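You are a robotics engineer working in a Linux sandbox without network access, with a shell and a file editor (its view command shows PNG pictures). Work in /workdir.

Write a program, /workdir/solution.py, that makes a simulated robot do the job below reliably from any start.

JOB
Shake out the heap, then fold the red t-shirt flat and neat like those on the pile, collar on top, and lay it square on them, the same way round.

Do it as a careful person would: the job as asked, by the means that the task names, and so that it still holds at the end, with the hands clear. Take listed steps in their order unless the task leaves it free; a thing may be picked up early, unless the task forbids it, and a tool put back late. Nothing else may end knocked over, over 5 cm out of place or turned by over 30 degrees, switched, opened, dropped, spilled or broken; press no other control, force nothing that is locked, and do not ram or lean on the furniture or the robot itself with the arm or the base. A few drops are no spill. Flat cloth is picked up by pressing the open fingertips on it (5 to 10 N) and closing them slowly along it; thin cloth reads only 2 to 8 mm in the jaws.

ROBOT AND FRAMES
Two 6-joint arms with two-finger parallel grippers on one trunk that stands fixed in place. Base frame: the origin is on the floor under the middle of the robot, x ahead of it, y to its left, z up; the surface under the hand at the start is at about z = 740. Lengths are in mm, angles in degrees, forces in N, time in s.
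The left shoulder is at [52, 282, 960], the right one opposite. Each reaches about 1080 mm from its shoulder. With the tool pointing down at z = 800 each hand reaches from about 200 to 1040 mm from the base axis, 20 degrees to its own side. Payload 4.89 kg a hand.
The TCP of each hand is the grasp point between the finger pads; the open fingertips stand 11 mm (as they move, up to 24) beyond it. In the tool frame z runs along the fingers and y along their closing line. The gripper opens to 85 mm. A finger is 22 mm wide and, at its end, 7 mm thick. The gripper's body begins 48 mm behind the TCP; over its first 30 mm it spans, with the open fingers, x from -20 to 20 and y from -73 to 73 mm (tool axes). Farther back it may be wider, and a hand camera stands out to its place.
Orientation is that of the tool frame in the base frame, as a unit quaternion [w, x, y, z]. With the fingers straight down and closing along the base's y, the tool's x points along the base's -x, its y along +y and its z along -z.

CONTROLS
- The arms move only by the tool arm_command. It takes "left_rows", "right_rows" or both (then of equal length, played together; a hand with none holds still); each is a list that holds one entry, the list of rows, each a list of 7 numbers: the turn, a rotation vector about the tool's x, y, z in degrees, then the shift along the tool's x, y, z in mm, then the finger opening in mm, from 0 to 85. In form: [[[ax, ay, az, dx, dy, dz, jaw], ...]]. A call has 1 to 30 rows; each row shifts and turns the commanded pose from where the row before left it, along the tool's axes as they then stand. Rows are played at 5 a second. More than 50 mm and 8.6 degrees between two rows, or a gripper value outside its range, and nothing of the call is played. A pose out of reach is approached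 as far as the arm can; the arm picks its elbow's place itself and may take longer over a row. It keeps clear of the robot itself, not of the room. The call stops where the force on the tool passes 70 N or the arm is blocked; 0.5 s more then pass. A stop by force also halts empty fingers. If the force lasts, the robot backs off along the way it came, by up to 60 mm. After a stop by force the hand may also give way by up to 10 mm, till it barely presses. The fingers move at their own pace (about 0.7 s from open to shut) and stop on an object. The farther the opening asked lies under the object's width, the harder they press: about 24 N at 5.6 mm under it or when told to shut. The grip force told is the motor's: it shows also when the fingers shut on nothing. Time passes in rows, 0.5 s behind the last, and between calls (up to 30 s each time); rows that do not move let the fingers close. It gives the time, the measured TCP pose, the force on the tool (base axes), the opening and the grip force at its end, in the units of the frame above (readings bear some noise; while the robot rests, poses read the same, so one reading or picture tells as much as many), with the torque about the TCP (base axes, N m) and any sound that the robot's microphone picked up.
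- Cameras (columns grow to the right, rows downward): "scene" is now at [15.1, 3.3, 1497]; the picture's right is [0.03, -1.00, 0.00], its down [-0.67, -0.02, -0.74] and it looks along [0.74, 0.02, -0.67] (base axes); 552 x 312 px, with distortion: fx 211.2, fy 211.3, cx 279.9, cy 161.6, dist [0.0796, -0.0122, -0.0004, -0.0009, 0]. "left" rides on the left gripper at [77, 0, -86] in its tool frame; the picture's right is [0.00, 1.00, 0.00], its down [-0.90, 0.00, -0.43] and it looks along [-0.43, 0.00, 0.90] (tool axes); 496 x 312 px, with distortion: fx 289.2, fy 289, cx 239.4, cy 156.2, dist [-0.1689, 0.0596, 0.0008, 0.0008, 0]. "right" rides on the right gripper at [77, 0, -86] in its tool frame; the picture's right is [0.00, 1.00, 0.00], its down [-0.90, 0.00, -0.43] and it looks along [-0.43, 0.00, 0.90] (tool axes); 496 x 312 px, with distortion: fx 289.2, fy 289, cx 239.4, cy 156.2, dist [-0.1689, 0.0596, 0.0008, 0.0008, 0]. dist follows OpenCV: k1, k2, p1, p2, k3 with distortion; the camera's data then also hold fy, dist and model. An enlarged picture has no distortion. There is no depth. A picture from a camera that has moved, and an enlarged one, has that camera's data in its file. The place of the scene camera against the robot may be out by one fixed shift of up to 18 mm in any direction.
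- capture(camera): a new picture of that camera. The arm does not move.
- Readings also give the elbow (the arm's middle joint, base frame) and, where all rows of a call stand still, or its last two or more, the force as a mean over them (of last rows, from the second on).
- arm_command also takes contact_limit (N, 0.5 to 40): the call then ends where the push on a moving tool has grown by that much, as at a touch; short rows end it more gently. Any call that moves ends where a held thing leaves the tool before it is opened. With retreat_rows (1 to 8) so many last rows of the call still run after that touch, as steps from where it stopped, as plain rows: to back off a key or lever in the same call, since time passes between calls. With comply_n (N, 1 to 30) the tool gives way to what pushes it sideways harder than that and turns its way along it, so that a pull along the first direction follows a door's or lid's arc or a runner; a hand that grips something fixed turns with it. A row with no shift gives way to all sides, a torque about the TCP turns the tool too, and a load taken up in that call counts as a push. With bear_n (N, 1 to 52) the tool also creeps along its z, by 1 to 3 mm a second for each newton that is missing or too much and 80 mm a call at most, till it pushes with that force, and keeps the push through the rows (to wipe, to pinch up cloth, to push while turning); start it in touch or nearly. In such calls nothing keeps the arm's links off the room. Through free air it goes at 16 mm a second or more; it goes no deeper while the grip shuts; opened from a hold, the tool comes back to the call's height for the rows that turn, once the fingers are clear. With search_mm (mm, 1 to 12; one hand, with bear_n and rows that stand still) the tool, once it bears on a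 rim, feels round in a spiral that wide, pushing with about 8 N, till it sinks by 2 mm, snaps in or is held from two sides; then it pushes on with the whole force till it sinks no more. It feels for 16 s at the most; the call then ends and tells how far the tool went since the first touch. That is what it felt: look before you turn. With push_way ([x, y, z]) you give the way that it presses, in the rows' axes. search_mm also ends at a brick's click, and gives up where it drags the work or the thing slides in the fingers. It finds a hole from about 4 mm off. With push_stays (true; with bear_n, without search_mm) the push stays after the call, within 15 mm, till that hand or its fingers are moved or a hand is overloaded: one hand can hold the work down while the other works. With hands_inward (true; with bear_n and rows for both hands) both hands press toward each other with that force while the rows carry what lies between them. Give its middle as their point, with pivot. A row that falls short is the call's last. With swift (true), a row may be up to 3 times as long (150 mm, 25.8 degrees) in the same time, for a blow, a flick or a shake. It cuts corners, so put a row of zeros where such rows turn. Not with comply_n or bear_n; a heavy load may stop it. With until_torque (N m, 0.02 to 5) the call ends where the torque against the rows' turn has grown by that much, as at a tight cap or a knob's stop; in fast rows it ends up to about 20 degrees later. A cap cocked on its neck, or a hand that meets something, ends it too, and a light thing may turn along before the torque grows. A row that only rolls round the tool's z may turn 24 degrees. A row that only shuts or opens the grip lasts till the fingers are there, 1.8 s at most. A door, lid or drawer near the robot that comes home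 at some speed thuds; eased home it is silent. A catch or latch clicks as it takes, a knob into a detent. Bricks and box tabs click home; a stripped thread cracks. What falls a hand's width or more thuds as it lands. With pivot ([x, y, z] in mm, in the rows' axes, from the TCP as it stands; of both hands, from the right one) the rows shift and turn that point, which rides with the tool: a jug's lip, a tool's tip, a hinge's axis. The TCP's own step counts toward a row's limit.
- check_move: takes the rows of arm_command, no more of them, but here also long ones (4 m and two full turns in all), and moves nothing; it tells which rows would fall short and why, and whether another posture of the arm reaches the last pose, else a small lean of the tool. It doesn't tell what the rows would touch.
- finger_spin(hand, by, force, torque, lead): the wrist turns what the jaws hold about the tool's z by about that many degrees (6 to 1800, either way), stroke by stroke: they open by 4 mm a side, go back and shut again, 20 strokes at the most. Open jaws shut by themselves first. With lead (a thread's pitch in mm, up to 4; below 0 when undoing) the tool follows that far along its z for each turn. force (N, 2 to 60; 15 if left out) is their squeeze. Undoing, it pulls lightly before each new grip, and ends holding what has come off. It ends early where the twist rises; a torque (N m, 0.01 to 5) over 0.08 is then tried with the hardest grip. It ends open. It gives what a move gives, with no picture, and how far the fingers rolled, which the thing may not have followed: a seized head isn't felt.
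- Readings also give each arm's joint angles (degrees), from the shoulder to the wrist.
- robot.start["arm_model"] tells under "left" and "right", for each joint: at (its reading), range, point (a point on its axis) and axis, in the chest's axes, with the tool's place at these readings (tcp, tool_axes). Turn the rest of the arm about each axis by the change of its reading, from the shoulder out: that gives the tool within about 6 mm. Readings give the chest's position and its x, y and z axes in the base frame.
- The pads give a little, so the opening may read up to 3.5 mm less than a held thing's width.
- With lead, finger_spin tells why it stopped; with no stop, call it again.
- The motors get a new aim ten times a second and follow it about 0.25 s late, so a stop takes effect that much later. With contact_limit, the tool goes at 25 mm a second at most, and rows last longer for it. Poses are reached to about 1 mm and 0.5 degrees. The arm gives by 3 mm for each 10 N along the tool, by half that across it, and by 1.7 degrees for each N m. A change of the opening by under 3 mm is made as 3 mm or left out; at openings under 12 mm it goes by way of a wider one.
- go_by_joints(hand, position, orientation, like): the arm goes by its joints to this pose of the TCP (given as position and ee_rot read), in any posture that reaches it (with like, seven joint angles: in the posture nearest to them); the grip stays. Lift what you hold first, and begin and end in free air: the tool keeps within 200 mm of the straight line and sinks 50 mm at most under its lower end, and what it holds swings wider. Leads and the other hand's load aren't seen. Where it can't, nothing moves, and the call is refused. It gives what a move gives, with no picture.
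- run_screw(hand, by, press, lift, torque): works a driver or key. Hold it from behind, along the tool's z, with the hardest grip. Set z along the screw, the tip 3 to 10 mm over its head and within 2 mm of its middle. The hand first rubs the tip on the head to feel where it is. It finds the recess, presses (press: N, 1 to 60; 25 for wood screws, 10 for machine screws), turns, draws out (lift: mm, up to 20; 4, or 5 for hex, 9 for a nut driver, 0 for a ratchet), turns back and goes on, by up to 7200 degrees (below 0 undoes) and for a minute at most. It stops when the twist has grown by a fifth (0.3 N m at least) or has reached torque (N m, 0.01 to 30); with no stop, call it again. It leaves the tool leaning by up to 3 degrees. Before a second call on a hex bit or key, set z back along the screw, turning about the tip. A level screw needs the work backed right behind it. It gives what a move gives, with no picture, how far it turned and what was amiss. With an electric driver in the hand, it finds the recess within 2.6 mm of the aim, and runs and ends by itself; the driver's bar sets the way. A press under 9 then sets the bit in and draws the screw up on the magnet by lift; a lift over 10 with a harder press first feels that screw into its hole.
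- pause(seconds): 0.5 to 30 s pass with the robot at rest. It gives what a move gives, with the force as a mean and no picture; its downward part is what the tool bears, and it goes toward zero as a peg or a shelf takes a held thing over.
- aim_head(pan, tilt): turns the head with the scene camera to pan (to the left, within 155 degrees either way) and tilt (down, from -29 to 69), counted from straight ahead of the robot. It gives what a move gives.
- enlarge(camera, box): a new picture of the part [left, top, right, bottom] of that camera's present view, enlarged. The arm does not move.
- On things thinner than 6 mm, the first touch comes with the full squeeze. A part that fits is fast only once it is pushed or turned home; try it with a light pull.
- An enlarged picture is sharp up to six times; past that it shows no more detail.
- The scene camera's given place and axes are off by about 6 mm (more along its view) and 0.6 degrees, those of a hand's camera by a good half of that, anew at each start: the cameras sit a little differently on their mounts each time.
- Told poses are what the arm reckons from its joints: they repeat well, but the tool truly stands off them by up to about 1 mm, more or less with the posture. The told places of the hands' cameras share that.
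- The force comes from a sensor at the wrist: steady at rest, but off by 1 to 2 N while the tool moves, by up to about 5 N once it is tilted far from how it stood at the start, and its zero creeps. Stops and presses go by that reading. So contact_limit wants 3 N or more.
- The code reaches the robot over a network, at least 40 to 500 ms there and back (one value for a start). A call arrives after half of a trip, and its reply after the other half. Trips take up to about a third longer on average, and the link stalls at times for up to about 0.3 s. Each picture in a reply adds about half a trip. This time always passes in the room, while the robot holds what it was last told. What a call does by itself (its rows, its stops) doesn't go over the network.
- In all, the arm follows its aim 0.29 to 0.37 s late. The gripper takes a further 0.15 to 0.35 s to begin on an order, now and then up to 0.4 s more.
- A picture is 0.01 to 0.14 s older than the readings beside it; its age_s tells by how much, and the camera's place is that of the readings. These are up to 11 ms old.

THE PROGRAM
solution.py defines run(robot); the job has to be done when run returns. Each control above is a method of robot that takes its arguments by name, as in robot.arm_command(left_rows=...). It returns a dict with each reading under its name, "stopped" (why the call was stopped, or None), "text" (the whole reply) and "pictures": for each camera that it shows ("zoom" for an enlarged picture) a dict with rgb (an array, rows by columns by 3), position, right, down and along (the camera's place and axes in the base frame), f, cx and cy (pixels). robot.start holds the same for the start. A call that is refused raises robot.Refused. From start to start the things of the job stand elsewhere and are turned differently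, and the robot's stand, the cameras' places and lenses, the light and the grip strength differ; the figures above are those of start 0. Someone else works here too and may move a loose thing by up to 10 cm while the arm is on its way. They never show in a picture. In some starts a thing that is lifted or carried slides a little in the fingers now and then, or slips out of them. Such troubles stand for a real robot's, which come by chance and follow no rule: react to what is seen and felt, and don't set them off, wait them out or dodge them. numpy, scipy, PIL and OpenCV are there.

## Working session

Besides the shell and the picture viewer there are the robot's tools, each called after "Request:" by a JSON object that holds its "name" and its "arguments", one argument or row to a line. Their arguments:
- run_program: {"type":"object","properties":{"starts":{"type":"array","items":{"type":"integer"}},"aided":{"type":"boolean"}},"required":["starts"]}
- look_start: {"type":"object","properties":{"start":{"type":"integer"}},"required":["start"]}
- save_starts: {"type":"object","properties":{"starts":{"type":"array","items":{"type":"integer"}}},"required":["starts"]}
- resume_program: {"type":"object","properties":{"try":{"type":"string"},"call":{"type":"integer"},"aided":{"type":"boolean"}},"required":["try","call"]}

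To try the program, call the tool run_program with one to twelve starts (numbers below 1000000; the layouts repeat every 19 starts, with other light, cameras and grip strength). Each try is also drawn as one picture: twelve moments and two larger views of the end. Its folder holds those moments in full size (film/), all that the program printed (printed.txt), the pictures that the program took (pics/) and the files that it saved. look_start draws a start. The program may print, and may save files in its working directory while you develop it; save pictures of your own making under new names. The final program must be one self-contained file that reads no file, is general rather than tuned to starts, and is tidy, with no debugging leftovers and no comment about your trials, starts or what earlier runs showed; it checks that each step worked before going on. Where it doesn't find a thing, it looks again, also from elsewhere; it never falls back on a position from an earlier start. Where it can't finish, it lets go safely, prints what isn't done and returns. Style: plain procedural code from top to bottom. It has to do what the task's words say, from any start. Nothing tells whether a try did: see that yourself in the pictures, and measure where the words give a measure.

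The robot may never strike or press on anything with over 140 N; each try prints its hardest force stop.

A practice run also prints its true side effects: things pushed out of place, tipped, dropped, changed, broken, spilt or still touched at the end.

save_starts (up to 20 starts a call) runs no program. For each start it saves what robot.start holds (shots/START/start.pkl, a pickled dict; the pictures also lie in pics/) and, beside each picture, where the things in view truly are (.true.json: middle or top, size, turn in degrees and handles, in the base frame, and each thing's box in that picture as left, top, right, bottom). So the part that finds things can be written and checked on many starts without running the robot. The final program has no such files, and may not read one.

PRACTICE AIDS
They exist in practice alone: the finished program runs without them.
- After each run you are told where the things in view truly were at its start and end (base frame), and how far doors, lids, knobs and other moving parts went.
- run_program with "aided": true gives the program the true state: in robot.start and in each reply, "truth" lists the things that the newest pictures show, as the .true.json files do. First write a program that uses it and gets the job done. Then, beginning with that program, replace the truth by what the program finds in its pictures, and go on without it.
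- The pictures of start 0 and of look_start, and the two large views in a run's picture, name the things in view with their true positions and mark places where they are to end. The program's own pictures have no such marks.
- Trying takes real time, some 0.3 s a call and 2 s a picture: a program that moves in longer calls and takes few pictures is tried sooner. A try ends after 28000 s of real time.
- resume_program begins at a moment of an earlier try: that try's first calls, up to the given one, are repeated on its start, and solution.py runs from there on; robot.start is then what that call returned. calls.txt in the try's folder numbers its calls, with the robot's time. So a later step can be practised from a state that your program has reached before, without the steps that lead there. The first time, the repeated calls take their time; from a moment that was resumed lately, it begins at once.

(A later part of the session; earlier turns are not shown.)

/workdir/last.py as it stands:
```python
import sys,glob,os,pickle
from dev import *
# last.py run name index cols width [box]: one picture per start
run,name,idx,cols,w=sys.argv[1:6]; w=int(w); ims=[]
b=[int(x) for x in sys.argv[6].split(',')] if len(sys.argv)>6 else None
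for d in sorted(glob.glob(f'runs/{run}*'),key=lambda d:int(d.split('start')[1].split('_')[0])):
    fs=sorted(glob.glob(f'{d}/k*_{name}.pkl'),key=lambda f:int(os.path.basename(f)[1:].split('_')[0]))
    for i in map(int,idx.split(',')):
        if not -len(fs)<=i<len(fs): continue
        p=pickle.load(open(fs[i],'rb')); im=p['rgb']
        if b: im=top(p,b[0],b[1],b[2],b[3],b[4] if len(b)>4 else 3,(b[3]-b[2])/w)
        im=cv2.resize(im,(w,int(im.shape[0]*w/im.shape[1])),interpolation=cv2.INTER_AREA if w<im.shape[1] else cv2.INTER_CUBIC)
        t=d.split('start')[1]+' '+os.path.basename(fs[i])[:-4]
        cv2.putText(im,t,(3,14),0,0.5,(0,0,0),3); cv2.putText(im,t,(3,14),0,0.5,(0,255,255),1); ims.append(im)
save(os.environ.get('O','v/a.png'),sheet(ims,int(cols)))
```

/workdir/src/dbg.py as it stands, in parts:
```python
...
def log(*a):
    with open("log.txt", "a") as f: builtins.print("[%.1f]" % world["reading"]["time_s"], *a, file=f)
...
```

Request:
{"name": "run_program", "arguments": {
  "starts": [24,25,26,27,28,29,30,31,32,33,34,35],
  "aided": true
}}

```text
start 24: the program ran to its end; ended at 236 s after 114 calls; force stops 0; side effects: none; picture: runs/018_start24/film.png
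truly, at the start (base frame, mm): red t-shirt middle [750.0, -168.0, 771.0], its own corners (two of the hem, then the upper outer ends) [[776.0, -96.0, 733.0], [755.0, -164.0, 741.0], [639.0, -177.0, 741.0], [839.0, -145.0, 742.0]], the middle of its top edge [697.0, -238.0, 745.0], 20% lying open; light switch rocker middle [834.0, -300.0, 1193.0], turned to 7.0 degrees (shut -7.0, open 7.0); door middle [764.0, 349.0, 999.0], turned to 0.0 degrees (shut 0.0, open 100.0)
truly, at the end (base frame, mm): red t-shirt middle [505.0, -788.0, 808.0], its own corners (two of the hem, then the upper outer ends) [[614.0, -726.0, 793.0], [616.0, -803.0, 806.0], [473.0, -774.0, 799.0], [506.0, -835.0, 810.0]], the middle of its top edge [626.0, -770.0, 791.0], 25% lying open; folded blue t-shirt middle [523.0, -785.0, 779.0], turned -85.0 degrees; folded yellow t-shirt middle [535.0, -777.0, 758.0], turned -88.0 degrees; white laundry board middle [528.0, -780.0, 744.0], turned -86.0 degrees
truly, parts that move: light switch rocker turns from -7 (shut) to 7 (open) degrees: 7 at the start, 7 to 7 on the way, 7 at the end; door turns from 0 (shut) to 100 (open) degrees: 0 at the start, 0 to 0 on the way, 0 at the end

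start 25: the program ran to its end; ended at 293 s after 132 calls; force stops 0; side effects: none; picture: runs/018_start25/film.png
truly, at the start (base frame, mm): red t-shirt middle [783.0, -314.0, 772.0], its own corners (two of the hem, then the upper outer ends) [[755.0, -239.0, 741.0], [784.0, -306.0, 741.0], [703.0, -390.0, 741.0], [840.0, -239.0, 741.0]], the middle of its top edge [786.0, -401.0, 745.0], 20% lying open; door middle [814.0, 300.0, 999.0], turned to 0.0 degrees (shut 0.0, open 100.0); folded blue t-shirt middle [598.0, -769.0, 779.0], turned -73.0 degrees; folded yellow t-shirt middle [607.0, -758.0, 758.0], turned -75.0 degrees; white laundry board middle [601.0, -763.0, 744.0], turned -74.0 degrees
truly, at the end (base frame, mm): red t-shirt middle [574.0, -776.0, 806.0], its own corners (two of the hem, then the upper outer ends) [[675.0, -699.0, 802.0], [686.0, -779.0, 801.0], [528.0, -784.0, 808.0], [544.0, -813.0, 803.0]], the middle of its top edge [695.0, -735.0, 791.0], 25% lying open; folded blue t-shirt middle [598.0, -769.0, 779.0], turned -73.0 degrees; folded yellow t-shirt middle [607.0, -758.0, 758.0], turned -75.0 degrees; white laundry board middle [601.0, -763.0, 744.0], turned -74.0 degrees
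truly, parts that move: door turns from 0 (shut) to 100 (open) degrees: 0 at the start, 0 to 0 on the way, 0 at the end; light switch rocker turns from -7 (shut) to 7 (open) degrees: 7 at the start, 7 to 7 on the way, 7 at the end

start 26: the program ran to its end; ended at 249 s after 114 calls; force stops 0; side effects: none; picture: runs/018_start26/film.png
truly, at the start (base frame, mm): red t-shirt middle [756.0, -71.0, 772.0], its own corners (two of the hem, then the upper outer ends) [[762.0, 8.0, 741.0], [760.0, -65.0, 741.0], [651.0, -106.0, 741.0], [836.0, -27.0, 741.0]], the middle of its top edge [722.0, -151.0, 745.0], 20% lying open; door middle [764.0, 549.0, 999.0], turned to 0.0 degrees (shut 0.0, open 100.0); light switch rocker middle [834.0, -100.0, 1193.0], turned to 7.0 degrees (shut -7.0, open 7.0)
truly, at the end (base frame, mm): red t-shirt middle [514.0, -570.0, 807.0], its own corners (two of the hem, then the upper outer ends) [[595.0, -522.0, 794.0], [609.0, -557.0, 803.0], [489.0, -573.0, 795.0], [473.0, -603.0, 804.0]], the middle of its top edge [615.0, -493.0, 791.0], 23% lying open; folded blue t-shirt middle [540.0, -563.0, 779.0], turned -70.0 degrees; folded yellow t-shirt middle [548.0, -554.0, 758.0], turned -72.0 degrees; white laundry board middle [543.0, -557.0, 744.0], turned -71.0 degrees
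truly, parts that move: door turns from 0 (shut) to 100 (open) degrees: 0 at the start, 0 to 0 on the way, 0 at the end; light switch rocker turns from -7 (shut) to 7 (open) degrees: 7 at the start, 7 to 7 on the way, 7 at the end

start 27: the program ran to its end; ended at 289 s after 118 calls; force stops 0; side effects: none; picture: runs/018_start27/film.png
truly, at the start (base frame, mm): red t-shirt middle [785.0, -129.0, 772.0], its own corners (two of the hem, then the upper outer ends) [[803.0, -52.0, 741.0], [790.0, -124.0, 741.0], [676.0, -149.0, 741.0], [874.0, -99.0, 741.0]], the middle of its top edge [740.0, -204.0, 745.0], 20% lying open; folded blue t-shirt middle [536.0, -579.0, 779.0], turned -114.0 degrees; folded yellow t-shirt middle [545.0, -575.0, 758.0], turned -117.0 degrees; white laundry board middle [543.0, -577.0, 744.0], turned -115.0 degrees
truly, at the end (base frame, mm): red t-shirt middle [529.0, -575.0, 808.0], its own corners (two of the hem, then the upper outer ends) [[626.0, -589.0, 806.0], [608.0, -634.0, 793.0], [535.0, -539.0, 816.0], [522.0, -609.0, 808.0]], the middle of its top edge [644.0, -621.0, 789.0], 25% lying open; folded blue t-shirt middle [536.0, -579.0, 779.0], turned -114.0 degrees; folded yellow t-shirt middle [545.0, -575.0, 758.0], turned -117.0 degrees; white laundry board middle [543.0, -577.0, 744.0], turned -115.0 degrees
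truly, parts that move: light switch rocker turns from -7 (shut) to 7 (open) degrees: 7 at the start, 7 to 7 on the way, 7 at the end

start 28: the program ran to its end; ended at 270 s after 129 calls; force stops 0; side effects: none; picture: runs/018_start28/film.png
truly, at the start (base frame, mm): red t-shirt middle [712.0, 34.0, 772.0], its own corners (two of the hem, then the upper outer ends) [[703.0, 112.0, 741.0], [716.0, 40.0, 741.0], [617.0, -22.0, 741.0], [784.0, 93.0, 741.0]], the middle of its top edge [695.0, -51.0, 745.0], 20% lying open; light switch rocker middle [784.0, 0.0, 1193.0], turned to 7.0 degrees (shut -7.0, open 7.0); door middle [714.0, 649.0, 999.0], turned to 0.0 degrees (shut 0.0, open 100.0)
truly, at the end (base frame, mm): red t-shirt middle [449.0, -478.0, 804.0], its own corners (two of the hem, then the upper outer ends) [[530.0, -394.0, 790.0], [356.0, -477.0, 791.0], [554.0, -555.0, 771.0], [527.0, -369.0, 761.0]], the middle of its top edge [549.0, -427.0, 793.0], 29% lying open; folded blue t-shirt middle [436.0, -492.0, 779.0], turned -77.0 degrees; folded yellow t-shirt middle [446.0, -480.0, 758.0], turned -79.0 degrees; white laundry board middle [440.0, -487.0, 744.0], turned -78.0 degrees; mug middle [70.0, -860.0, 847.0], turned 110.0 degrees; door middle [714.0, 649.0, 999.0], turned to 0.0 degrees (shut 0.0, open 100.0)
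truly, parts that move: light switch rocker turns from -7 (shut) to 7 (open) degrees: 7 at the start, 7 to 7 on the way, 7 at the end; door turns from 0 (shut) to 100 (open) degrees: 0 at the start, 0 to 0 on the way, 0 at the end

start 29: the program ran to its end; ended at 290 s after 138 calls; force stops 0; side effects: none; picture: runs/018_start29/film.png
truly, at the start (base frame, mm): red t-shirt middle [706.0, -274.0, 772.0], its own corners (two of the hem, then the upper outer ends) [[734.0, -200.0, 741.0], [712.0, -270.0, 741.0], [596.0, -279.0, 741.0], [799.0, -256.0, 741.0]], the middle of its top edge [651.0, -342.0, 745.0], 21% lying open; door middle [764.0, 349.0, 999.0], turned to 0.0 degrees (shut 0.0, open 100.0); light switch rocker middle [834.0, -300.0, 1193.0], turned to 7.0 degrees (shut -7.0, open 7.0)
truly, at the end (base frame, mm): red t-shirt middle [442.0, -381.0, 745.0], its own corners (two of the hem, then the upper outer ends) [[574.0, -158.0, 742.0], [322.0, -172.0, 762.0], [431.0, -469.0, 748.0], [642.0, -484.0, 748.0]], the middle of its top edge [402.0, -575.0, 742.0], 78% lying open
truly, parts that move: door turns from 0 (shut) to 100 (open) degrees: 0 at the start, 0 to 0 on the way, 0 at the end; light switch rocker turns from -7 (shut) to 7 (open) degrees: 7 at the start, 7 to 7 on the way, 7 at the end

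start 30: the program ran to its end; ended at 272 s after 128 calls; force stops 0; side effects: none; picture: runs/018_start30/film.png
truly, at the start (base frame, mm): red t-shirt middle [776.0, -237.0, 772.0], its own corners (two of the hem, then the upper outer ends) [[745.0, -164.0, 741.0], [777.0, -230.0, 741.0], [699.0, -317.0, 741.0], [830.0, -160.0, 741.0]], the middle of its top edge [782.0, -324.0, 745.0], 21% lying open; door middle [864.0, 350.0, 999.0], turned to 0.0 degrees (shut 0.0, open 100.0)
truly, at the end (base frame, mm): red t-shirt middle [596.0, -825.0, 808.0], its own corners (two of the hem, then the upper outer ends) [[697.0, -793.0, 795.0], [681.0, -847.0, 800.0], [595.0, -845.0, 803.0], [572.0, -854.0, 816.0]], the middle of its top edge [718.0, -840.0, 794.0], 24% lying open; folded blue t-shirt middle [618.0, -830.0, 779.0], turned -95.0 degrees; folded yellow t-shirt middle [628.0, -832.0, 758.0], turned -98.0 degrees; white laundry board middle [623.0, -826.0, 744.0], turned -97.0 degrees
truly, parts that move: door turns from 0 (shut) to 100 (open) degrees: 0 at the start, 0 to 0 on the way, 0 at the end; light switch rocker turns from -7 (shut) to 7 (open) degrees: 7 at the start, 7 to 7 on the way, 7 at the end

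start 31: the program ran to its end; ended at 268 s after 124 calls; force stops 0; side effects: none; picture: runs/018_start31/film.png
truly, at the start (base frame, mm): red t-shirt middle [700.0, -41.0, 772.0], its own corners (two of the hem, then the upper outer ends) [[723.0, 35.0, 741.0], [705.0, -36.0, 741.0], [590.0, -53.0, 741.0], [791.0, -16.0, 741.0]], the middle of its top edge [649.0, -112.0, 745.0], 21% lying open; door middle [764.0, 549.0, 999.0], turned to 0.0 degrees (shut 0.0, open 100.0); light switch rocker middle [834.0, -100.0, 1193.0], turned to 7.0 degrees (shut -7.0, open 7.0)
truly, at the end (base frame, mm): red t-shirt middle [506.0, -530.0, 806.0], its own corners (two of the hem, then the upper outer ends) [[598.0, -526.0, 796.0], [527.0, -564.0, 791.0], [584.0, -651.0, 754.0], [446.0, -522.0, 796.0]], the middle of its top edge [585.0, -582.0, 791.0], 27% lying open; folded blue t-shirt middle [519.0, -525.0, 779.0], turned -121.0 degrees; folded yellow t-shirt middle [528.0, -522.0, 758.0], turned -123.0 degrees; white laundry board middle [526.0, -524.0, 744.0], turned -122.0 degrees
truly, parts that move: door turns from 0 (shut) to 100 (open) degrees: 0 at the start, 0 to 0 on the way, 0 at the end; light switch rocker turns from -7 (shut) to 7 (open) degrees: 7 at the start, 7 to 7 on the way, 7 at the end

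start 32: the program ran to its end; ended at 271 s after 134 calls; force stops 0; side effects: none; picture: runs/018_start32/film.png
truly, at the start (base frame, mm): red t-shirt middle [765.0, -21.0, 772.0], its own corners (two of the hem, then the upper outer ends) [[784.0, 56.0, 741.0], [771.0, -16.0, 741.0], [657.0, -41.0, 741.0], [846.0, 10.0, 746.0]], the middle of its top edge [721.0, -96.0, 745.0], 20% lying open; door middle [764.0, 549.0, 999.0], turned to 0.0 degrees (shut 0.0, open 100.0); light switch rocker middle [834.0, -100.0, 1193.0], turned to 7.0 degrees (shut -7.0, open 7.0)
truly, at the end (base frame, mm): red t-shirt middle [553.0, -631.0, 810.0], its own corners (two of the hem, then the upper outer ends) [[623.0, -633.0, 810.0], [622.0, -668.0, 791.0], [536.0, -624.0, 816.0], [539.0, -626.0, 826.0]], the middle of its top edge [657.0, -669.0, 808.0], 25% lying open; folded blue t-shirt middle [553.0, -633.0, 779.0], turned -104.0 degrees; folded yellow t-shirt middle [563.0, -633.0, 758.0], turned -107.0 degrees; white laundry board middle [559.0, -630.0, 744.0], turned -105.0 degrees
truly, parts that move: door turns from 0 (shut) to 100 (open) degrees: 0 at the start, 0 to 0 on the way, 0 at the end; light switch rocker turns from -7 (shut) to 7 (open) degrees: 7 at the start, 7 to 7 on the way, 7 at the end

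start 33: the program ran to its end; ended at 235 s after 124 calls; force stops 7, the hardest at 70 N; side effects: none; picture: runs/018_start33/film.png
truly, at the start (base frame, mm): red t-shirt middle [821.0, -106.0, 772.0], its own corners (two of the hem, then the upper outer ends) [[828.0, -27.0, 741.0], [827.0, -100.0, 741.0], [719.0, -143.0, 741.0], [885.0, -63.0, 744.0]], the middle of its top edge [789.0, -187.0, 745.0], 20% lying open; door middle [814.0, 499.0, 999.0], turned to 0.0 degrees (shut 0.0, open 100.0); light switch rocker middle [884.0, -150.0, 1193.0], turned to 7.0 degrees (shut -7.0, open 7.0)
truly, at the end (base frame, mm): red t-shirt middle [494.0, -132.0, 746.0], its own corners (two of the hem, then the upper outer ends) [[369.0, -380.0, 760.0], [637.0, -319.0, 742.0], [651.0, 8.0, 745.0], [549.0, -81.0, 752.0]], the middle of its top edge [415.0, 60.0, 737.0], 67% lying open; folded blue t-shirt middle [536.0, -601.0, 779.0], turned -92.0 degrees; folded yellow t-shirt middle [546.0, -600.0, 758.0], turned -95.0 degrees; white laundry board middle [541.0, -597.0, 744.0], turned -94.0 degrees; light switch rocker middle [884.0, -150.0, 1193.0], turned to 7.0 degrees (shut -7.0, open 7.0)
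truly, parts that move: door turns from 0 (shut) to 100 (open) degrees: 0 at the start, 0 to 0 on the way, 0 at the end; light switch rocker turns from -7 (shut) to 7 (open) degrees: 7 at the start, 7 to 7 on the way, 7 at the end

start 34: the program ran to its end; ended at 243 s after 118 calls; force stops 0; side effects: none; picture: runs/018_start34/film.png
truly, at the start (base frame, mm): red t-shirt middle [769.0, 8.0, 772.0], its own corners (two of the hem, then the upper outer ends) [[788.0, 85.0, 741.0], [774.0, 14.0, 741.0], [660.0, -9.0, 741.0], [859.0, 38.0, 741.0]], the middle of its top edge [722.0, -65.0, 745.0], 20% lying open; door middle [814.0, 599.0, 999.0], turned to 0.0 degrees (shut 0.0, open 100.0); folded blue t-shirt middle [574.0, -496.0, 779.0], turned -104.0 degrees; light switch rocker middle [884.0, -50.0, 1193.0], turned to 7.0 degrees (shut -7.0, open 7.0); folded yellow t-shirt middle [584.0, -496.0, 758.0], turned -107.0 degrees; white laundry board middle [580.0, -493.0, 744.0], turned -106.0 degrees
truly, at the end (base frame, mm): red t-shirt middle [581.0, -507.0, 803.0], its own corners (two of the hem, then the upper outer ends) [[672.0, -505.0, 811.0], [612.0, -506.0, 791.0], [645.0, -625.0, 749.0], [704.0, -446.0, 788.0]], the middle of its top edge [657.0, -521.0, 793.0], 28% lying open; folded blue t-shirt middle [574.0, -496.0, 779.0], turned -104.0 degrees; folded yellow t-shirt middle [584.0, -496.0, 758.0], turned -107.0 degrees; white laundry board middle [580.0, -493.0, 744.0], turned -106.0 degrees
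truly, parts that move: door turns from 0 (shut) to 100 (open) degrees: 0 at the start, 0 to 0 on the way, 0 at the end; light switch rocker turns from -7 (shut) to 7 (open) degrees: 7 at the start, 7 to 7 on the way, 7 at the end

start 35: the program ran to its end; ended at 292 s after 135 calls; force stops 0; side effects: none; picture: runs/018_start35/film.png
truly, at the start (base frame, mm): red t-shirt middle [835.0, 140.0, 773.0], its own corners (two of the hem, then the upper outer ends) [[802.0, 211.0, 741.0], [839.0, 148.0, 741.0], [769.0, 55.0, 741.0], [882.0, 221.0, 741.0]], the middle of its top edge [851.0, 53.0, 745.0], 20% lying open; door middle [814.0, 699.0, 999.0], turned to 0.0 degrees (shut 0.0, open 100.0); light switch rocker middle [884.0, 50.0, 1193.0], turned to 7.0 degrees (shut -7.0, open 7.0)
truly, at the end (base frame, mm): red t-shirt middle [622.0, -460.0, 808.0], its own corners (two of the hem, then the upper outer ends) [[712.0, -465.0, 804.0], [690.0, -518.0, 803.0], [658.0, -461.0, 826.0], [634.0, -455.0, 818.0]], the middle of its top edge [740.0, -504.0, 805.0], 27% lying open; folded blue t-shirt middle [634.0, -465.0, 779.0], turned -103.0 degrees; folded yellow t-shirt middle [644.0, -466.0, 758.0], turned -105.0 degrees; white laundry board middle [640.0, -462.0, 744.0], turned -104.0 degrees
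truly, parts that move: door turns from 0 (shut) to 100 (open) degrees: 0 at the start, 0 to 0 on the way, 0 at the end; light switch rocker turns from -7 (shut) to 7 (open) degrees: 7 at the start, 7 to 7 on the way, 7 at the end
```

```bash
cd /workdir; cat > lg.sh <<'E'
#!/bin/bash
# lg.sh run pattern
for d in $(ls -d runs/$1* | sort -t t -k3 -n); do echo "== $d"; grep -E "$2" $d/log.txt | sed -e 's/call.*real [0-9]*//' -e 's/F\[[^]]*\]//g' | cut -c1-190; done
E
chmod +x lg.sh; ./lg.sh 018 "variant|seam|edges|packet|on pile|SETBACK|GAVE|DONE|stopped|!!"; python endv.py 018 0,-1 6
```

```text
== runs/018_start24
[45.1] stopped: stopped in row 6 (left hand): the force on the tool changed by as much as was asked; the commanded pose now lies on the row's line, as far along as the tool got
[74.6] stopped: stopped in row 8 (right hand): the force on the tool changed by as much as was asked; the commanded pose now lies on the row's line, as far along as the tool got
[113.1]   seam 0.014 depth 76 aside 28
[113.1]   variant 16 0 10
[179.8]   edges [[83.0, 87.0, 87.0, 93.0, 93.0, 90.0, 86.0, 84.0], [81.0, 92.0, 95.0, 97.0, 99.0, 103.0, 99.0, 89.0]]
[201.6]   packet -223 -10 [[93.0, 92.0, 93.0, 85.0], [97.0, 101.0, 94.0, 90.0]] faults [18.  4.  1.]
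[236.0]   on pile [[-9.0, -9.0], [-1.0, 5.0], [1.0, 11.0]] [11.  5.]
[236.0]   seam 0.038 depth 67 aside 4
[236.0] DONE
== runs/018_start25
[79.8] stopped: stopped in row 8 (left hand): the force on the tool changed by as much as was asked; the commanded pose now lies on the row's line, as far along as the tool got
[126.7]   seam 0.012 depth 78 aside 28
[126.7]   variant 70 0 10
[195.2]   edges [[85.0, 91.0, 91.0, 96.0, 95.0, 90.0, 87.0, 87.0], [75.0, 89.0, 93.0, 94.0, 86.0, 86.0, 86.0, 81.0]]
[219.7]   packet -221 -7 [[94.0, 91.0, 89.0, 80.0], [98.0, 95.0, 88.0, 79.0]] faults [18.  3.  3.]
[259.1]   on pile [[-16.0, -6.0], [6.0, 8.0], [12.0, 14.0]] [12.  8.]
[273.1]   on pile [[-10.0, -14.0], [8.0, 2.0], [16.0, 14.0]] [8. 6.]
[292.5]   on pile [[-12.0, -8.0], [6.0, 8.0], [12.0, 16.0]] [6. 6.]
[292.5]   seam 0.032 depth 76 aside 4
[292.5] DONE
== runs/018_start26
[75.7] stopped: stopped in row 9 (right hand): the force on the tool changed by as much as was asked; the commanded pose now lies on the row's line, as far along as the tool got
[105.2] stopped: stopped in row 4 (left hand): the force on the tool changed by as much as was asked; the commanded pose now lies on the row's line, as far along as the tool got
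[123.3]   seam 0.007 depth 64 aside -6
[123.3]   variant 110 0 10
[192.7]   edges [[87.0, 96.0, 93.0, 94.0, 94.0, 92.0, 92.0, 94.0], [81.0, 90.0, 91.0, 91.0, 88.0, 81.0, 79.0, 72.0]]
[215.8]   packet -223 -3 [[88.0, 92.0, 96.0, 96.0], [98.0, 96.0, 92.0, 80.0]] faults [13. 13.  4.]
[248.8]   on pile [[-9.0, -7.0], [-1.0, 1.0], [5.0, 5.0]] [8. 6.]
[248.8]   seam 0.017 depth 49 aside 4
[248.8] GAVE UP the collar doesn't show in the middle on top
== runs/018_start27
[56.8] stopped: stopped in row 7 (left hand): the force on the tool changed by as much as was asked; the commanded pose now lies on the row's line, as far along as the tool got
[105.4]   seam 0.006 depth 80 aside 30
[105.4]   variant 16 25 10
[184.4]   edges [[88.0, 86.0, 84.0, 87.0, 88.0, 89.0, 89.0, 86.0], [93.0, 100.0, 96.0, 98.0, 97.0, 94.0, 87.0, 80.0]]
[210.0]   packet -219 -11 [[88.0, 90.0, 92.0, 92.0], [101.0, 95.0, 94.0, 88.0]] faults [12.  8.  8.]
[250.9]   on pile [[-16.0, -10.0], [0.0, 4.0], [6.0, 8.0]] [18. -4.]
[271.1]   on pile [[-6.0, -14.0], [8.0, 0.0], [10.0, 0.0]] [22. -6.]
[287.7]   on pile [[-12.0, -10.0], [2.0, 6.0], [6.0, 4.0]] [20. -6.]
[287.7]   seam 0.037 depth 59 aside 12
[287.7] DONE
== runs/018_start28
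[73.5] stopped: stopped in row 7 (left hand): the force on the tool changed by as much as was asked; the commanded pose now lies on the row's line, as far along as the tool got
[118.6]   seam 0.01 depth 91 aside 8
[118.6]   variant 70 25 10
[186.8]   edges [[96.0, 94.0, 94.0, 92.0, 92.0, 92.0, 92.0, 88.0], [82.0, 95.0, 95.0, 94.0, 92.0, 90.0, 84.0, 77.0]]
[198.9] SETBACK the left hand holds no cloth
[209.6]   edges [[90.0, 91.0, 92.0, 92.0, 92.0, 90.0, 88.0, 91.0], [85.0, 93.0, 95.0, 92.0, 90.0, 88.0, 84.0, 79.0]]
[226.3] SETBACK the left hand holds no cloth
[235.7]   packet -228 -4 [[89.0, 92.0, 95.0, 92.0], [95.0, 97.0, 96.0, 88.0]] faults [16.  5. 11.]
[267.2]   !! right hand out of reach, approached as far as the arm can: row 4 (row 4: the arm would meet the robot's body; short by 8.0 mm and 5.0 degrees)
[267.2] GAVE UP the right hand didn't get to its place
== runs/018_start29
[79.6] stopped: stopped in row 7 (left hand): the force on the tool changed by as much as was asked; the commanded pose now lies on the row's line, as far along as the tool got
[136.1] stopped: stopped in row 7 (right hand): the force on the tool changed by as much as was asked; the commanded pose now lies on the row's line, as far along as the tool got
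[162.1] SETBACK no clear way for the right hand
[245.4] stopped: stopped in row 8 (left hand): the force on the tool changed by as much as was asked; the commanded pose now lies on the row's line, as far along as the tool got
[273.9] stopped: stopped in row 5 (left hand): the force on the tool changed by as much as was asked; the commanded pose now lies on the row's line, as far along as the tool got
[284.1] GAVE UP the shirt couldn't be laid out flat
== runs/018_start30
[46.3] stopped: stopped in row 7 (left hand): the force on the tool changed by as much as was asked; the commanded pose now lies on the row's line, as far along as the tool got
[79.7] stopped: stopped in row 8 (right hand): the force on the tool changed by as much as was asked; the commanded pose now lies on the row's line, as far along as the tool got
[111.4] stopped: stopped in row 11 (right hand): the force on the tool changed by as much as was asked; the commanded pose now lies on the row's line, as far along as the tool got
[138.8] stopped: stopped in row 9 (left hand): the force on the tool changed by as much as was asked; the commanded pose now lies on the row's line, as far along as the tool got
[154.4]   seam 0.009 depth 82 aside 24
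[154.4]   variant 16 0 22
[215.4]   edges [[82.0, 81.0, 85.0, 88.0, 89.0, 89.0, 87.0, 80.0], [81.0, 95.0, 100.0, 101.0, 101.0, 95.0, 87.0, 80.0]]
[239.2]   packet -228 -13 [[88.0, 90.0, 88.0, 83.0], [102.0, 99.0, 93.0, 85.0]] faults [14.  6.  1.]
[271.5]   on pile [[-11.0, -9.0], [3.0, -1.0], [7.0, 1.0]] [7. 5.]
[271.5]   seam 0.035 depth 64 aside -4
[271.5] DONE
== runs/018_start31
[77.4] stopped: stopped in row 7 (right hand): the force on the tool changed by as much as was asked; the commanded pose now lies on the row's line, as far along as the tool got
[125.1]   seam 0.009 depth 79 aside 28
[125.1]   variant 70 0 22
[192.5]   edges [[100.0, 102.0, 103.0, 93.0, 89.0, 92.0, 89.0, 86.0], [80.0, 92.0, 94.0, 92.0, 83.0, 78.0, 77.0, 75.0]]
[214.9]   packet -227 -9 [[95.0, 106.0, 103.0, 99.0], [94.0, 93.0, 90.0, 81.0]] faults [24.  9.  4.]
[254.5]   on pile [[-5.0, 21.0], [15.0, -11.0], [27.0, -33.0]] [33.  3.]
[267.3]   on pile [[-1.0, 21.0], [-3.0, 5.0], [-1.0, -11.0]] [25. 13.]
[267.3]   seam 0.014 depth 89 aside -2
[267.3] GAVE UP the collar doesn't show in the middle on top
== runs/018_start32
[75.5] stopped: stopped in row 8 (right hand): the force on the tool changed by as much as was asked; the commanded pose now lies on the row's line, as far along as the tool got
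[121.8]   seam 0.01 depth 65 aside -6
[121.8]   variant 110 0 22
[180.2]   edges [[74.0, 80.0, 80.0, 83.0, 88.0, 87.0, 92.0, 92.0], [82.0, 86.0, 88.0, 84.0, 83.0, 78.0, 74.0, 70.0]]
[194.1] stopped: stopped in row 4 (left hand): the held thing left the tool; the commanded pose is now the measured one
[194.1] SETBACK the arm was stopped: stopped in row 4 (left hand): the held thing left the tool; the commanded pose is now the measured one
[202.4]   edges [[68.0, 77.0, 79.0, 81.0, 86.0, 85.0, 83.0, 94.0], [84.0, 86.0, 87.0, 84.0, 80.0, 82.0, 80.0, 76.0]]
[225.3]   packet -221 -6 [[80.0, 81.0, 83.0, 79.0], [91.0, 88.0, 86.0, 82.0]] faults [12.  5.  4.]
[259.5]   on pile [[13.0, -11.0], [15.0, 3.0], [-7.0, -15.0]] [22. -8.]
[270.6]   on pile [[9.0, -7.0], [13.0, 9.0], [-9.0, -9.0]] [18. -2.]
[270.6]   seam 0.019 depth 49 aside -8
[270.6] DONE
== runs/018_start33
[89.2] stopped: stopped in row 6 (left hand): the force on the tool changed by as much as was asked; the commanded pose now lies on the row's line, as far along as the tool got
[111.3] stopped: stopped in row 5 (right hand): the force on the tool passed its limit at 70 N (the readings are from after the stop); the commanded pose is now the measured one
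[111.3] SETBACK the arm was stopped: stopped in row 5 (right hand): the force on the tool passed its limit at 70 N (the readings are from after the stop); the commanded pose is now the measu
[129.1] stopped: stopped in row 4 (right hand): the force on the tool passed its limit at 70 N (the readings are from after the stop); the commanded pose is now the measured one
[129.1] SETBACK the arm was stopped: stopped in row 4 (right hand): the force on the tool passed its limit at 70 N (the readings are from after the stop); the commanded pose is now the measu
[146.8] stopped: stopped in row 5 (right hand): the force on the tool passed its limit at 70 N (the readings are from after the stop); the commanded pose is now the measured one
[146.8] SETBACK the arm was stopped: stopped in row 5 (right hand): the force on the tool passed its limit at 70 N (the readings are from after the stop); the commanded pose is now the measu
[164.1] stopped: stopped in row 4 (right hand): the force on the tool passed its limit at 70 N (the readings are from after the stop); the commanded pose is now the measured one
[164.1] SETBACK the arm was stopped: stopped in row 4 (right hand): the force on the tool passed its limit at 70 N (the readings are from after the stop); the commanded pose is now the measu
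[181.0] stopped: stopped in row 4 (right hand): the force on the tool passed its limit at 70 N (the readings are from after the stop); the commanded pose is now the measured one
[181.0] SETBACK the arm was stopped: stopped in row 4 (right hand): the force on the tool passed its limit at 70 N (the readings are from after the stop); the commanded pose is now the measu
[202.3] stopped: stopped in row 5 (right hand): the force on the tool passed its limit at 70 N (the readings are from after the stop); the commanded pose is now the measured one
[202.3] SETBACK the arm was stopped: stopped in row 5 (right hand): the force on the tool passed its limit at 70 N (the readings are from after the stop); the commanded pose is now the measu
[221.7] stopped: stopped in row 5 (right hand): the force on the tool passed its limit at 70 N (the readings are from after the stop); the commanded pose is now the measured one
[221.7] SETBACK the arm was stopped: stopped in row 5 (right hand): the force on the tool passed its limit at 70 N (the readings are from after the stop); the commanded pose is now the measu
[229.9] GAVE UP the shirt couldn't be laid out flat
== runs/018_start34
[47.8] stopped: stopped in row 8 (right hand): the force on the tool changed by as much as was asked; the commanded pose now lies on the row's line, as far along as the tool got
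[89.5]   seam 0.011 depth 63 aside -2
[89.5]   variant 70 25 22
[150.1]   edges [[100.0, 96.0, 97.0, 97.0, 93.0, 90.0, 90.0, 85.0], [93.0, 93.0, 85.0, 87.0, 81.0, 71.0, 69.0, 64.0]]
[177.4]   packet -223 -9 [[96.0, 96.0, 96.0, 96.0], [91.0, 95.0, 96.0, 94.0]] faults [18.  3.  1.]
[213.9]   on pile [[9.0, 29.0], [-7.0, 17.0], [-21.0, -23.0]] [15. -3.]
[229.4]   on pile [[11.0, 41.0], [-11.0, 27.0], [-27.0, -11.0]] [11.  1.]
[241.9]   on pile [[15.0, 43.0], [1.0, 25.0], [-15.0, -17.0]] [5. 1.]
[241.9]   seam 0.011 depth 84 aside -12
[241.9] GAVE UP the collar doesn't show in the middle on top
== runs/018_start35
[49.0] stopped: stopped in row 7 (right hand): the force on the tool changed by as much as was asked; the commanded pose now lies on the row's line, as far along as the tool got
[75.4] stopped: stopped in row 6 (right hand): the force on the tool changed by as much as was asked; the commanded pose now lies on the row's line, as far along as the tool got
[117.1]   seam 0.01 depth 79 aside 28
[117.1]   variant 110 25 22
[181.3]   edges [[99.0, 87.0, 89.0, 91.0, 92.0, 90.0, 90.0, 95.0], [98.0, 100.0, 85.0, 82.0, 82.0, 78.0, 74.0, 70.0]]
[196.8] SETBACK the left hand holds no cloth
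[206.9]   edges [[97.0, 84.0, 87.0, 91.0, 91.0, 90.0, 90.0, 95.0], [92.0, 99.0, 87.0, 80.0, 80.0, 79.0, 76.0, 70.0]]
[223.1] SETBACK the left hand holds no cloth
[232.6]   edges [[99.0, 89.0, 89.0, 92.0, 92.0, 90.0, 90.0, 95.0], [84.0, 97.0, 87.0, 79.0, 80.0, 79.0, 76.0, 71.0]]
[255.2]   packet -233 -23 [[94.0, 95.0, 95.0, 103.0], [82.0, 85.0, 96.0, 92.0]] faults [24.  7.  2.]
[291.4]   on pile [[5.0, 11.0], [7.0, 3.0], [-3.0, -3.0]] [14.  2.]
[291.4]   seam 0.022 depth 54 aside -2
[291.4] DONE
```

View /workdir/v/a.png

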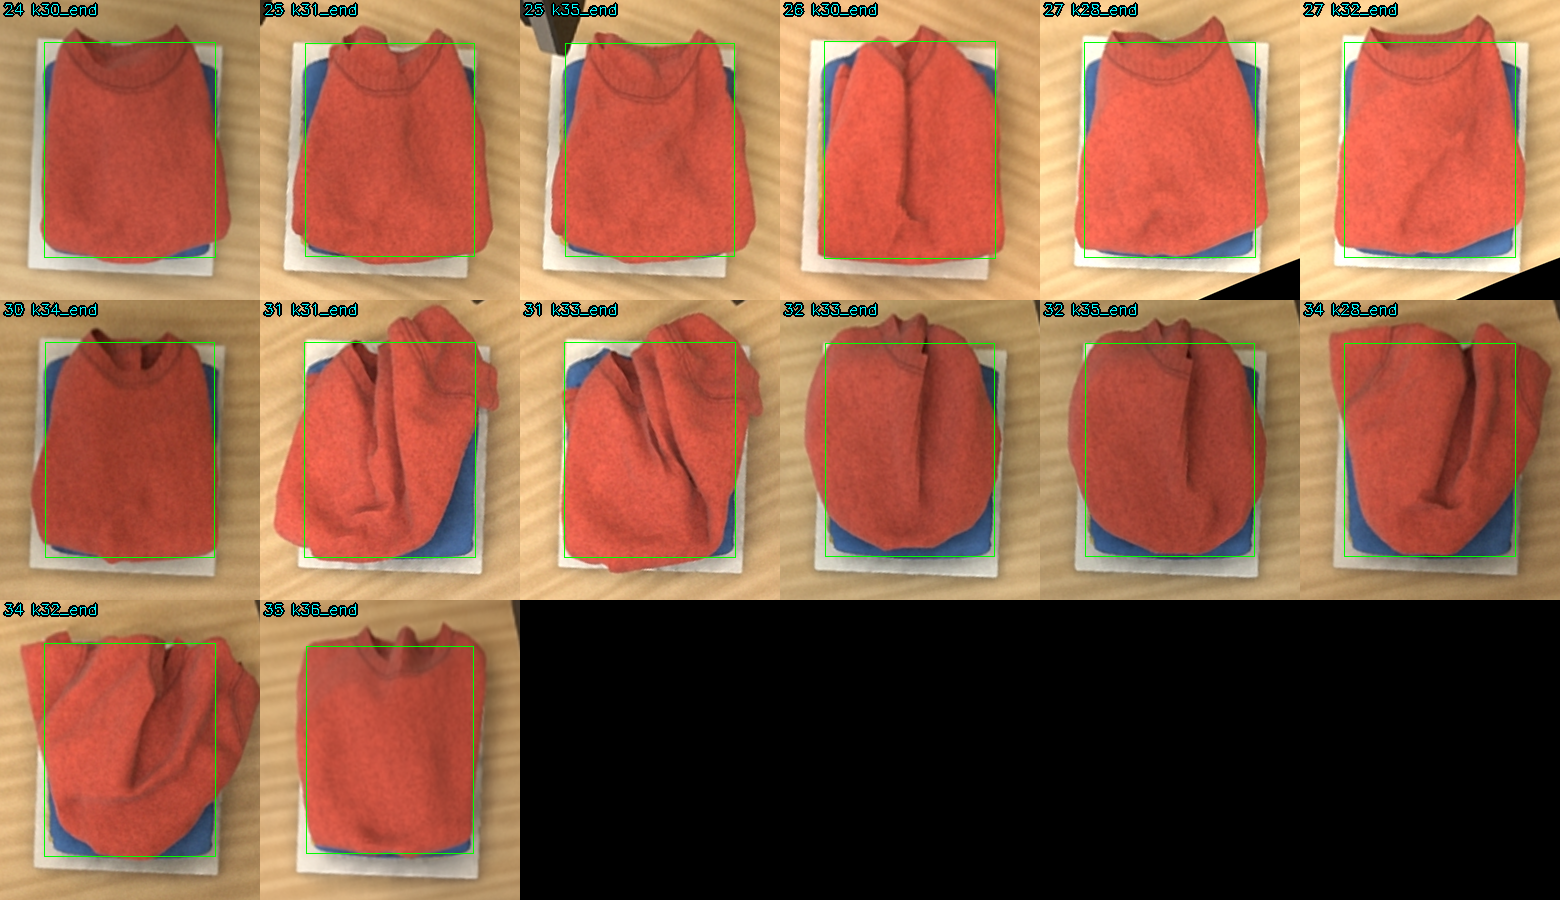

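```bash
cd /workdir; for d in runs/018*; do echo "== $d $(grep variant $d/log.txt)"; sed -n '/packet/,$p' $d/log.txt | grep -E " T |pinched|laid|shift" | head -5 | sed -e 's/call.*real [0-9]*//' -e 's/F\[[^]]*\]//g' -e 's/ l \[[^]]*\] *gap [0-9.]*//' | cut -c1-140 | tr '\n' '|' | tr -s ' '; echo; done; O=v/a.png python last.py 018 side -1 5 300 10,520,-400,-20; O=v/b.png python last.py 018 half -1 5 300 180,520,-360,-40
```

```text
== runs/018_start24 [113.1]   variant 16 0 10
[210.4] shift [2. 2.] 0.003|[216.2] pinched r [ 257 -227 7 99 0 0] gap 5.3|[216.2] T [[416, -212, 3], [417, -182, 4], [301, -233, 20], [296, -167, 14], [430, -187, 3]] 0.26 44.0|[231.5] laid r [ 173 -689 70 -84 44 5] gap 4.3|[231.5] T [[360, -616, 53], [361, -693, 67], [218, -665, 58], [251, -725, 69], [371, -660, 51]] 0.25 100.0|
== runs/018_start25 [126.7]   variant 70 0 10
[229.5] shift [-2. 4.] 0.004|[236.8] pinched r [ 266 -226 7 103 1 0] gap 6.4|[236.8] T [[444, -194, 5], [417, -138, 12], [290, -227, 8], [279, -199, 7], [435, -191, 2]] 0.25 43.0|[254.3] laid r [ 201 -644 71 -72 41 14] gap 6.1|[254.3] T [[372, -554, 60], [373, -617, 64], [217, -629, 64], [232, -658, 61], [387, -580, 57]] 0.24 105.0|
== runs/018_start26 [123.3]   variant 110 0 10
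[223.3] shift [-0. -2.] 0.009|[228.6] pinched r [ 255 -238 7 101 0 0] gap 7.3|[228.6] T [[404, -232, 17], [377, -161, 14], [296, -232, 18], [264, -213, 4], [434, -204, 2]] 0.25 45.0|[244.2] laid r [ 197 -691 71 -69 41 16] gap 5.2|[244.2] T [[342, -616, 55], [356, -651, 63], [237, -667, 54], [220, -697, 60], [363, -587, 51]] 0.22 103.0|
== runs/018_start27 [105.4]   variant 16 25 10
[221.1] shift [-6. -4.] 0.003|[227.9] pinched r [ 265 -242 7 103 0 0] gap 4.5|[227.9] T [[420, -190, 4], [413, -173, 5], [327, -251, 10], [314, -192, 8], [429, -195, 2]] 0.24 43.0|[244.8] laid r [ 147 -582 71 -113 23 -17] gap 3.8|[244.8] T [[310, -633, 75], [288, -673, 60], [219, -577, 75], [206, -646, 71], [327, -653, 51]] 0.23 102.0|
== runs/018_start28 [118.6]   variant 70 25 10
[243.9] shift [-4. -4.] 0.003|[249.2] pinched r [ 246 -236 8 100 1 0] gap 6.2|[249.2] T [[419, -208, 16], [264, -286, 36], [326, -224, 14], [344, -182, 21], [440, -201, 4]] 0.26 50.0|[264.8] laid r [ 136 -705 70 -76 25 29] gap 3.9|[264.8] T [[324, -587, 52], [150, -669, 51], [348, -749, 32], [321, -562, 22], [342, -619, 54]] 0.29 97.0|
== runs/018_start29 

== runs/018_start30 [154.4]   variant 16 0 22
[246.4] shift [-8. 2.] 0.003|[251.7] pinched r [ 234 -216 8 104 1 0] gap 5.6|[251.7] T [[388, -181, 4], [371, -169, 8], [291, -180, 17], [265, -175, 11], [413, -176, 2]] 0.25 46.0|[266.8] laid r [ 168 -714 70 -94 44 -2] gap 4.8|[266.8] T [[341, -690, 58], [324, -741, 61], [238, -739, 63], [214, -747, 74], [362, -734, 54]] 0.23 97.0|
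== runs/018_start31 [125.1]   variant 70 0 22
[222.4] shift [-6. -2.] 0.004|[227.9] pinched r [ 238 -239 6 98 1 0] gap 5.9|[227.9] T [[405, -239, 10], [406, -200, 24], [277, -227, 11], [269, -219, 7], [425, -220, 2]] 0.27 44.0|[248.7] laid r [ 183 -567 68 -121 20 -22] gap 5.1|[248.7] T [[347, -630, 56], [273, -658, 51], [336, -745, 19], [198, -599, 54], [329, -680, 51]] 0.26 102.0|
== runs/018_start32 [121.8]   variant 110 0 22
[232.5] shift [-2. -2.] 0.01|[238.8] pinched r [ 258 -237 8 99 0 0] gap 4.1|[238.8] T [[430, -209, 5], [391, -134, 4], [279, -238, 10], [266, -233, 3], [428, -203, 2]] 0.23 55.0|[254.5] laid r [ 204 -701 69 -103 34 -10] gap 3.6|[254.5] T [[367, -724, 70], [366, -759, 51], [282, -712, 75], [283, -714, 84], [403, -758, 73]] 0.24 105.0|
== runs/018_start33 

== runs/018_start34 [89.5]   variant 70 25 22
[186.9] shift [-6. -4.] 0.003|[192.6] pinched r [ 258 -227 4 101 0 0] gap 4.3|[192.6] T [[415, -191, 4], [423, -178, 6], [354, -166, 8], [363, -206, 16], [441, -190, 5]] 0.26 46.0|[208.7] laid r [ 173 -612 71 -103 25 -10] gap 4.1|[208.7] T [[363, -645, 78], [303, -644, 51], [351, -752, 15], [399, -594, 39], [349, -660, 55]] 0.26 101.0|
== runs/018_start35 [117.1]   variant 110 25 22
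[264.8] shift [ 4. -2.] 0.004|[271.0] pinched r [ 245 -221 6 101 0 0] gap 4.3|[271.0] T [[416, -192, 8], [364, -107, 24], [326, -219, 15], [302, -226, 10], [428, -187, 5]] 0.25 47.0|[286.4] laid r [ 234 -679 69 -101 43 -8] gap 3.5|[286.4] T [[409, -699, 66], [388, -753, 64], [354, -696, 86], [331, -690, 78], [438, -739, 67]] 0.27 97.0|
```

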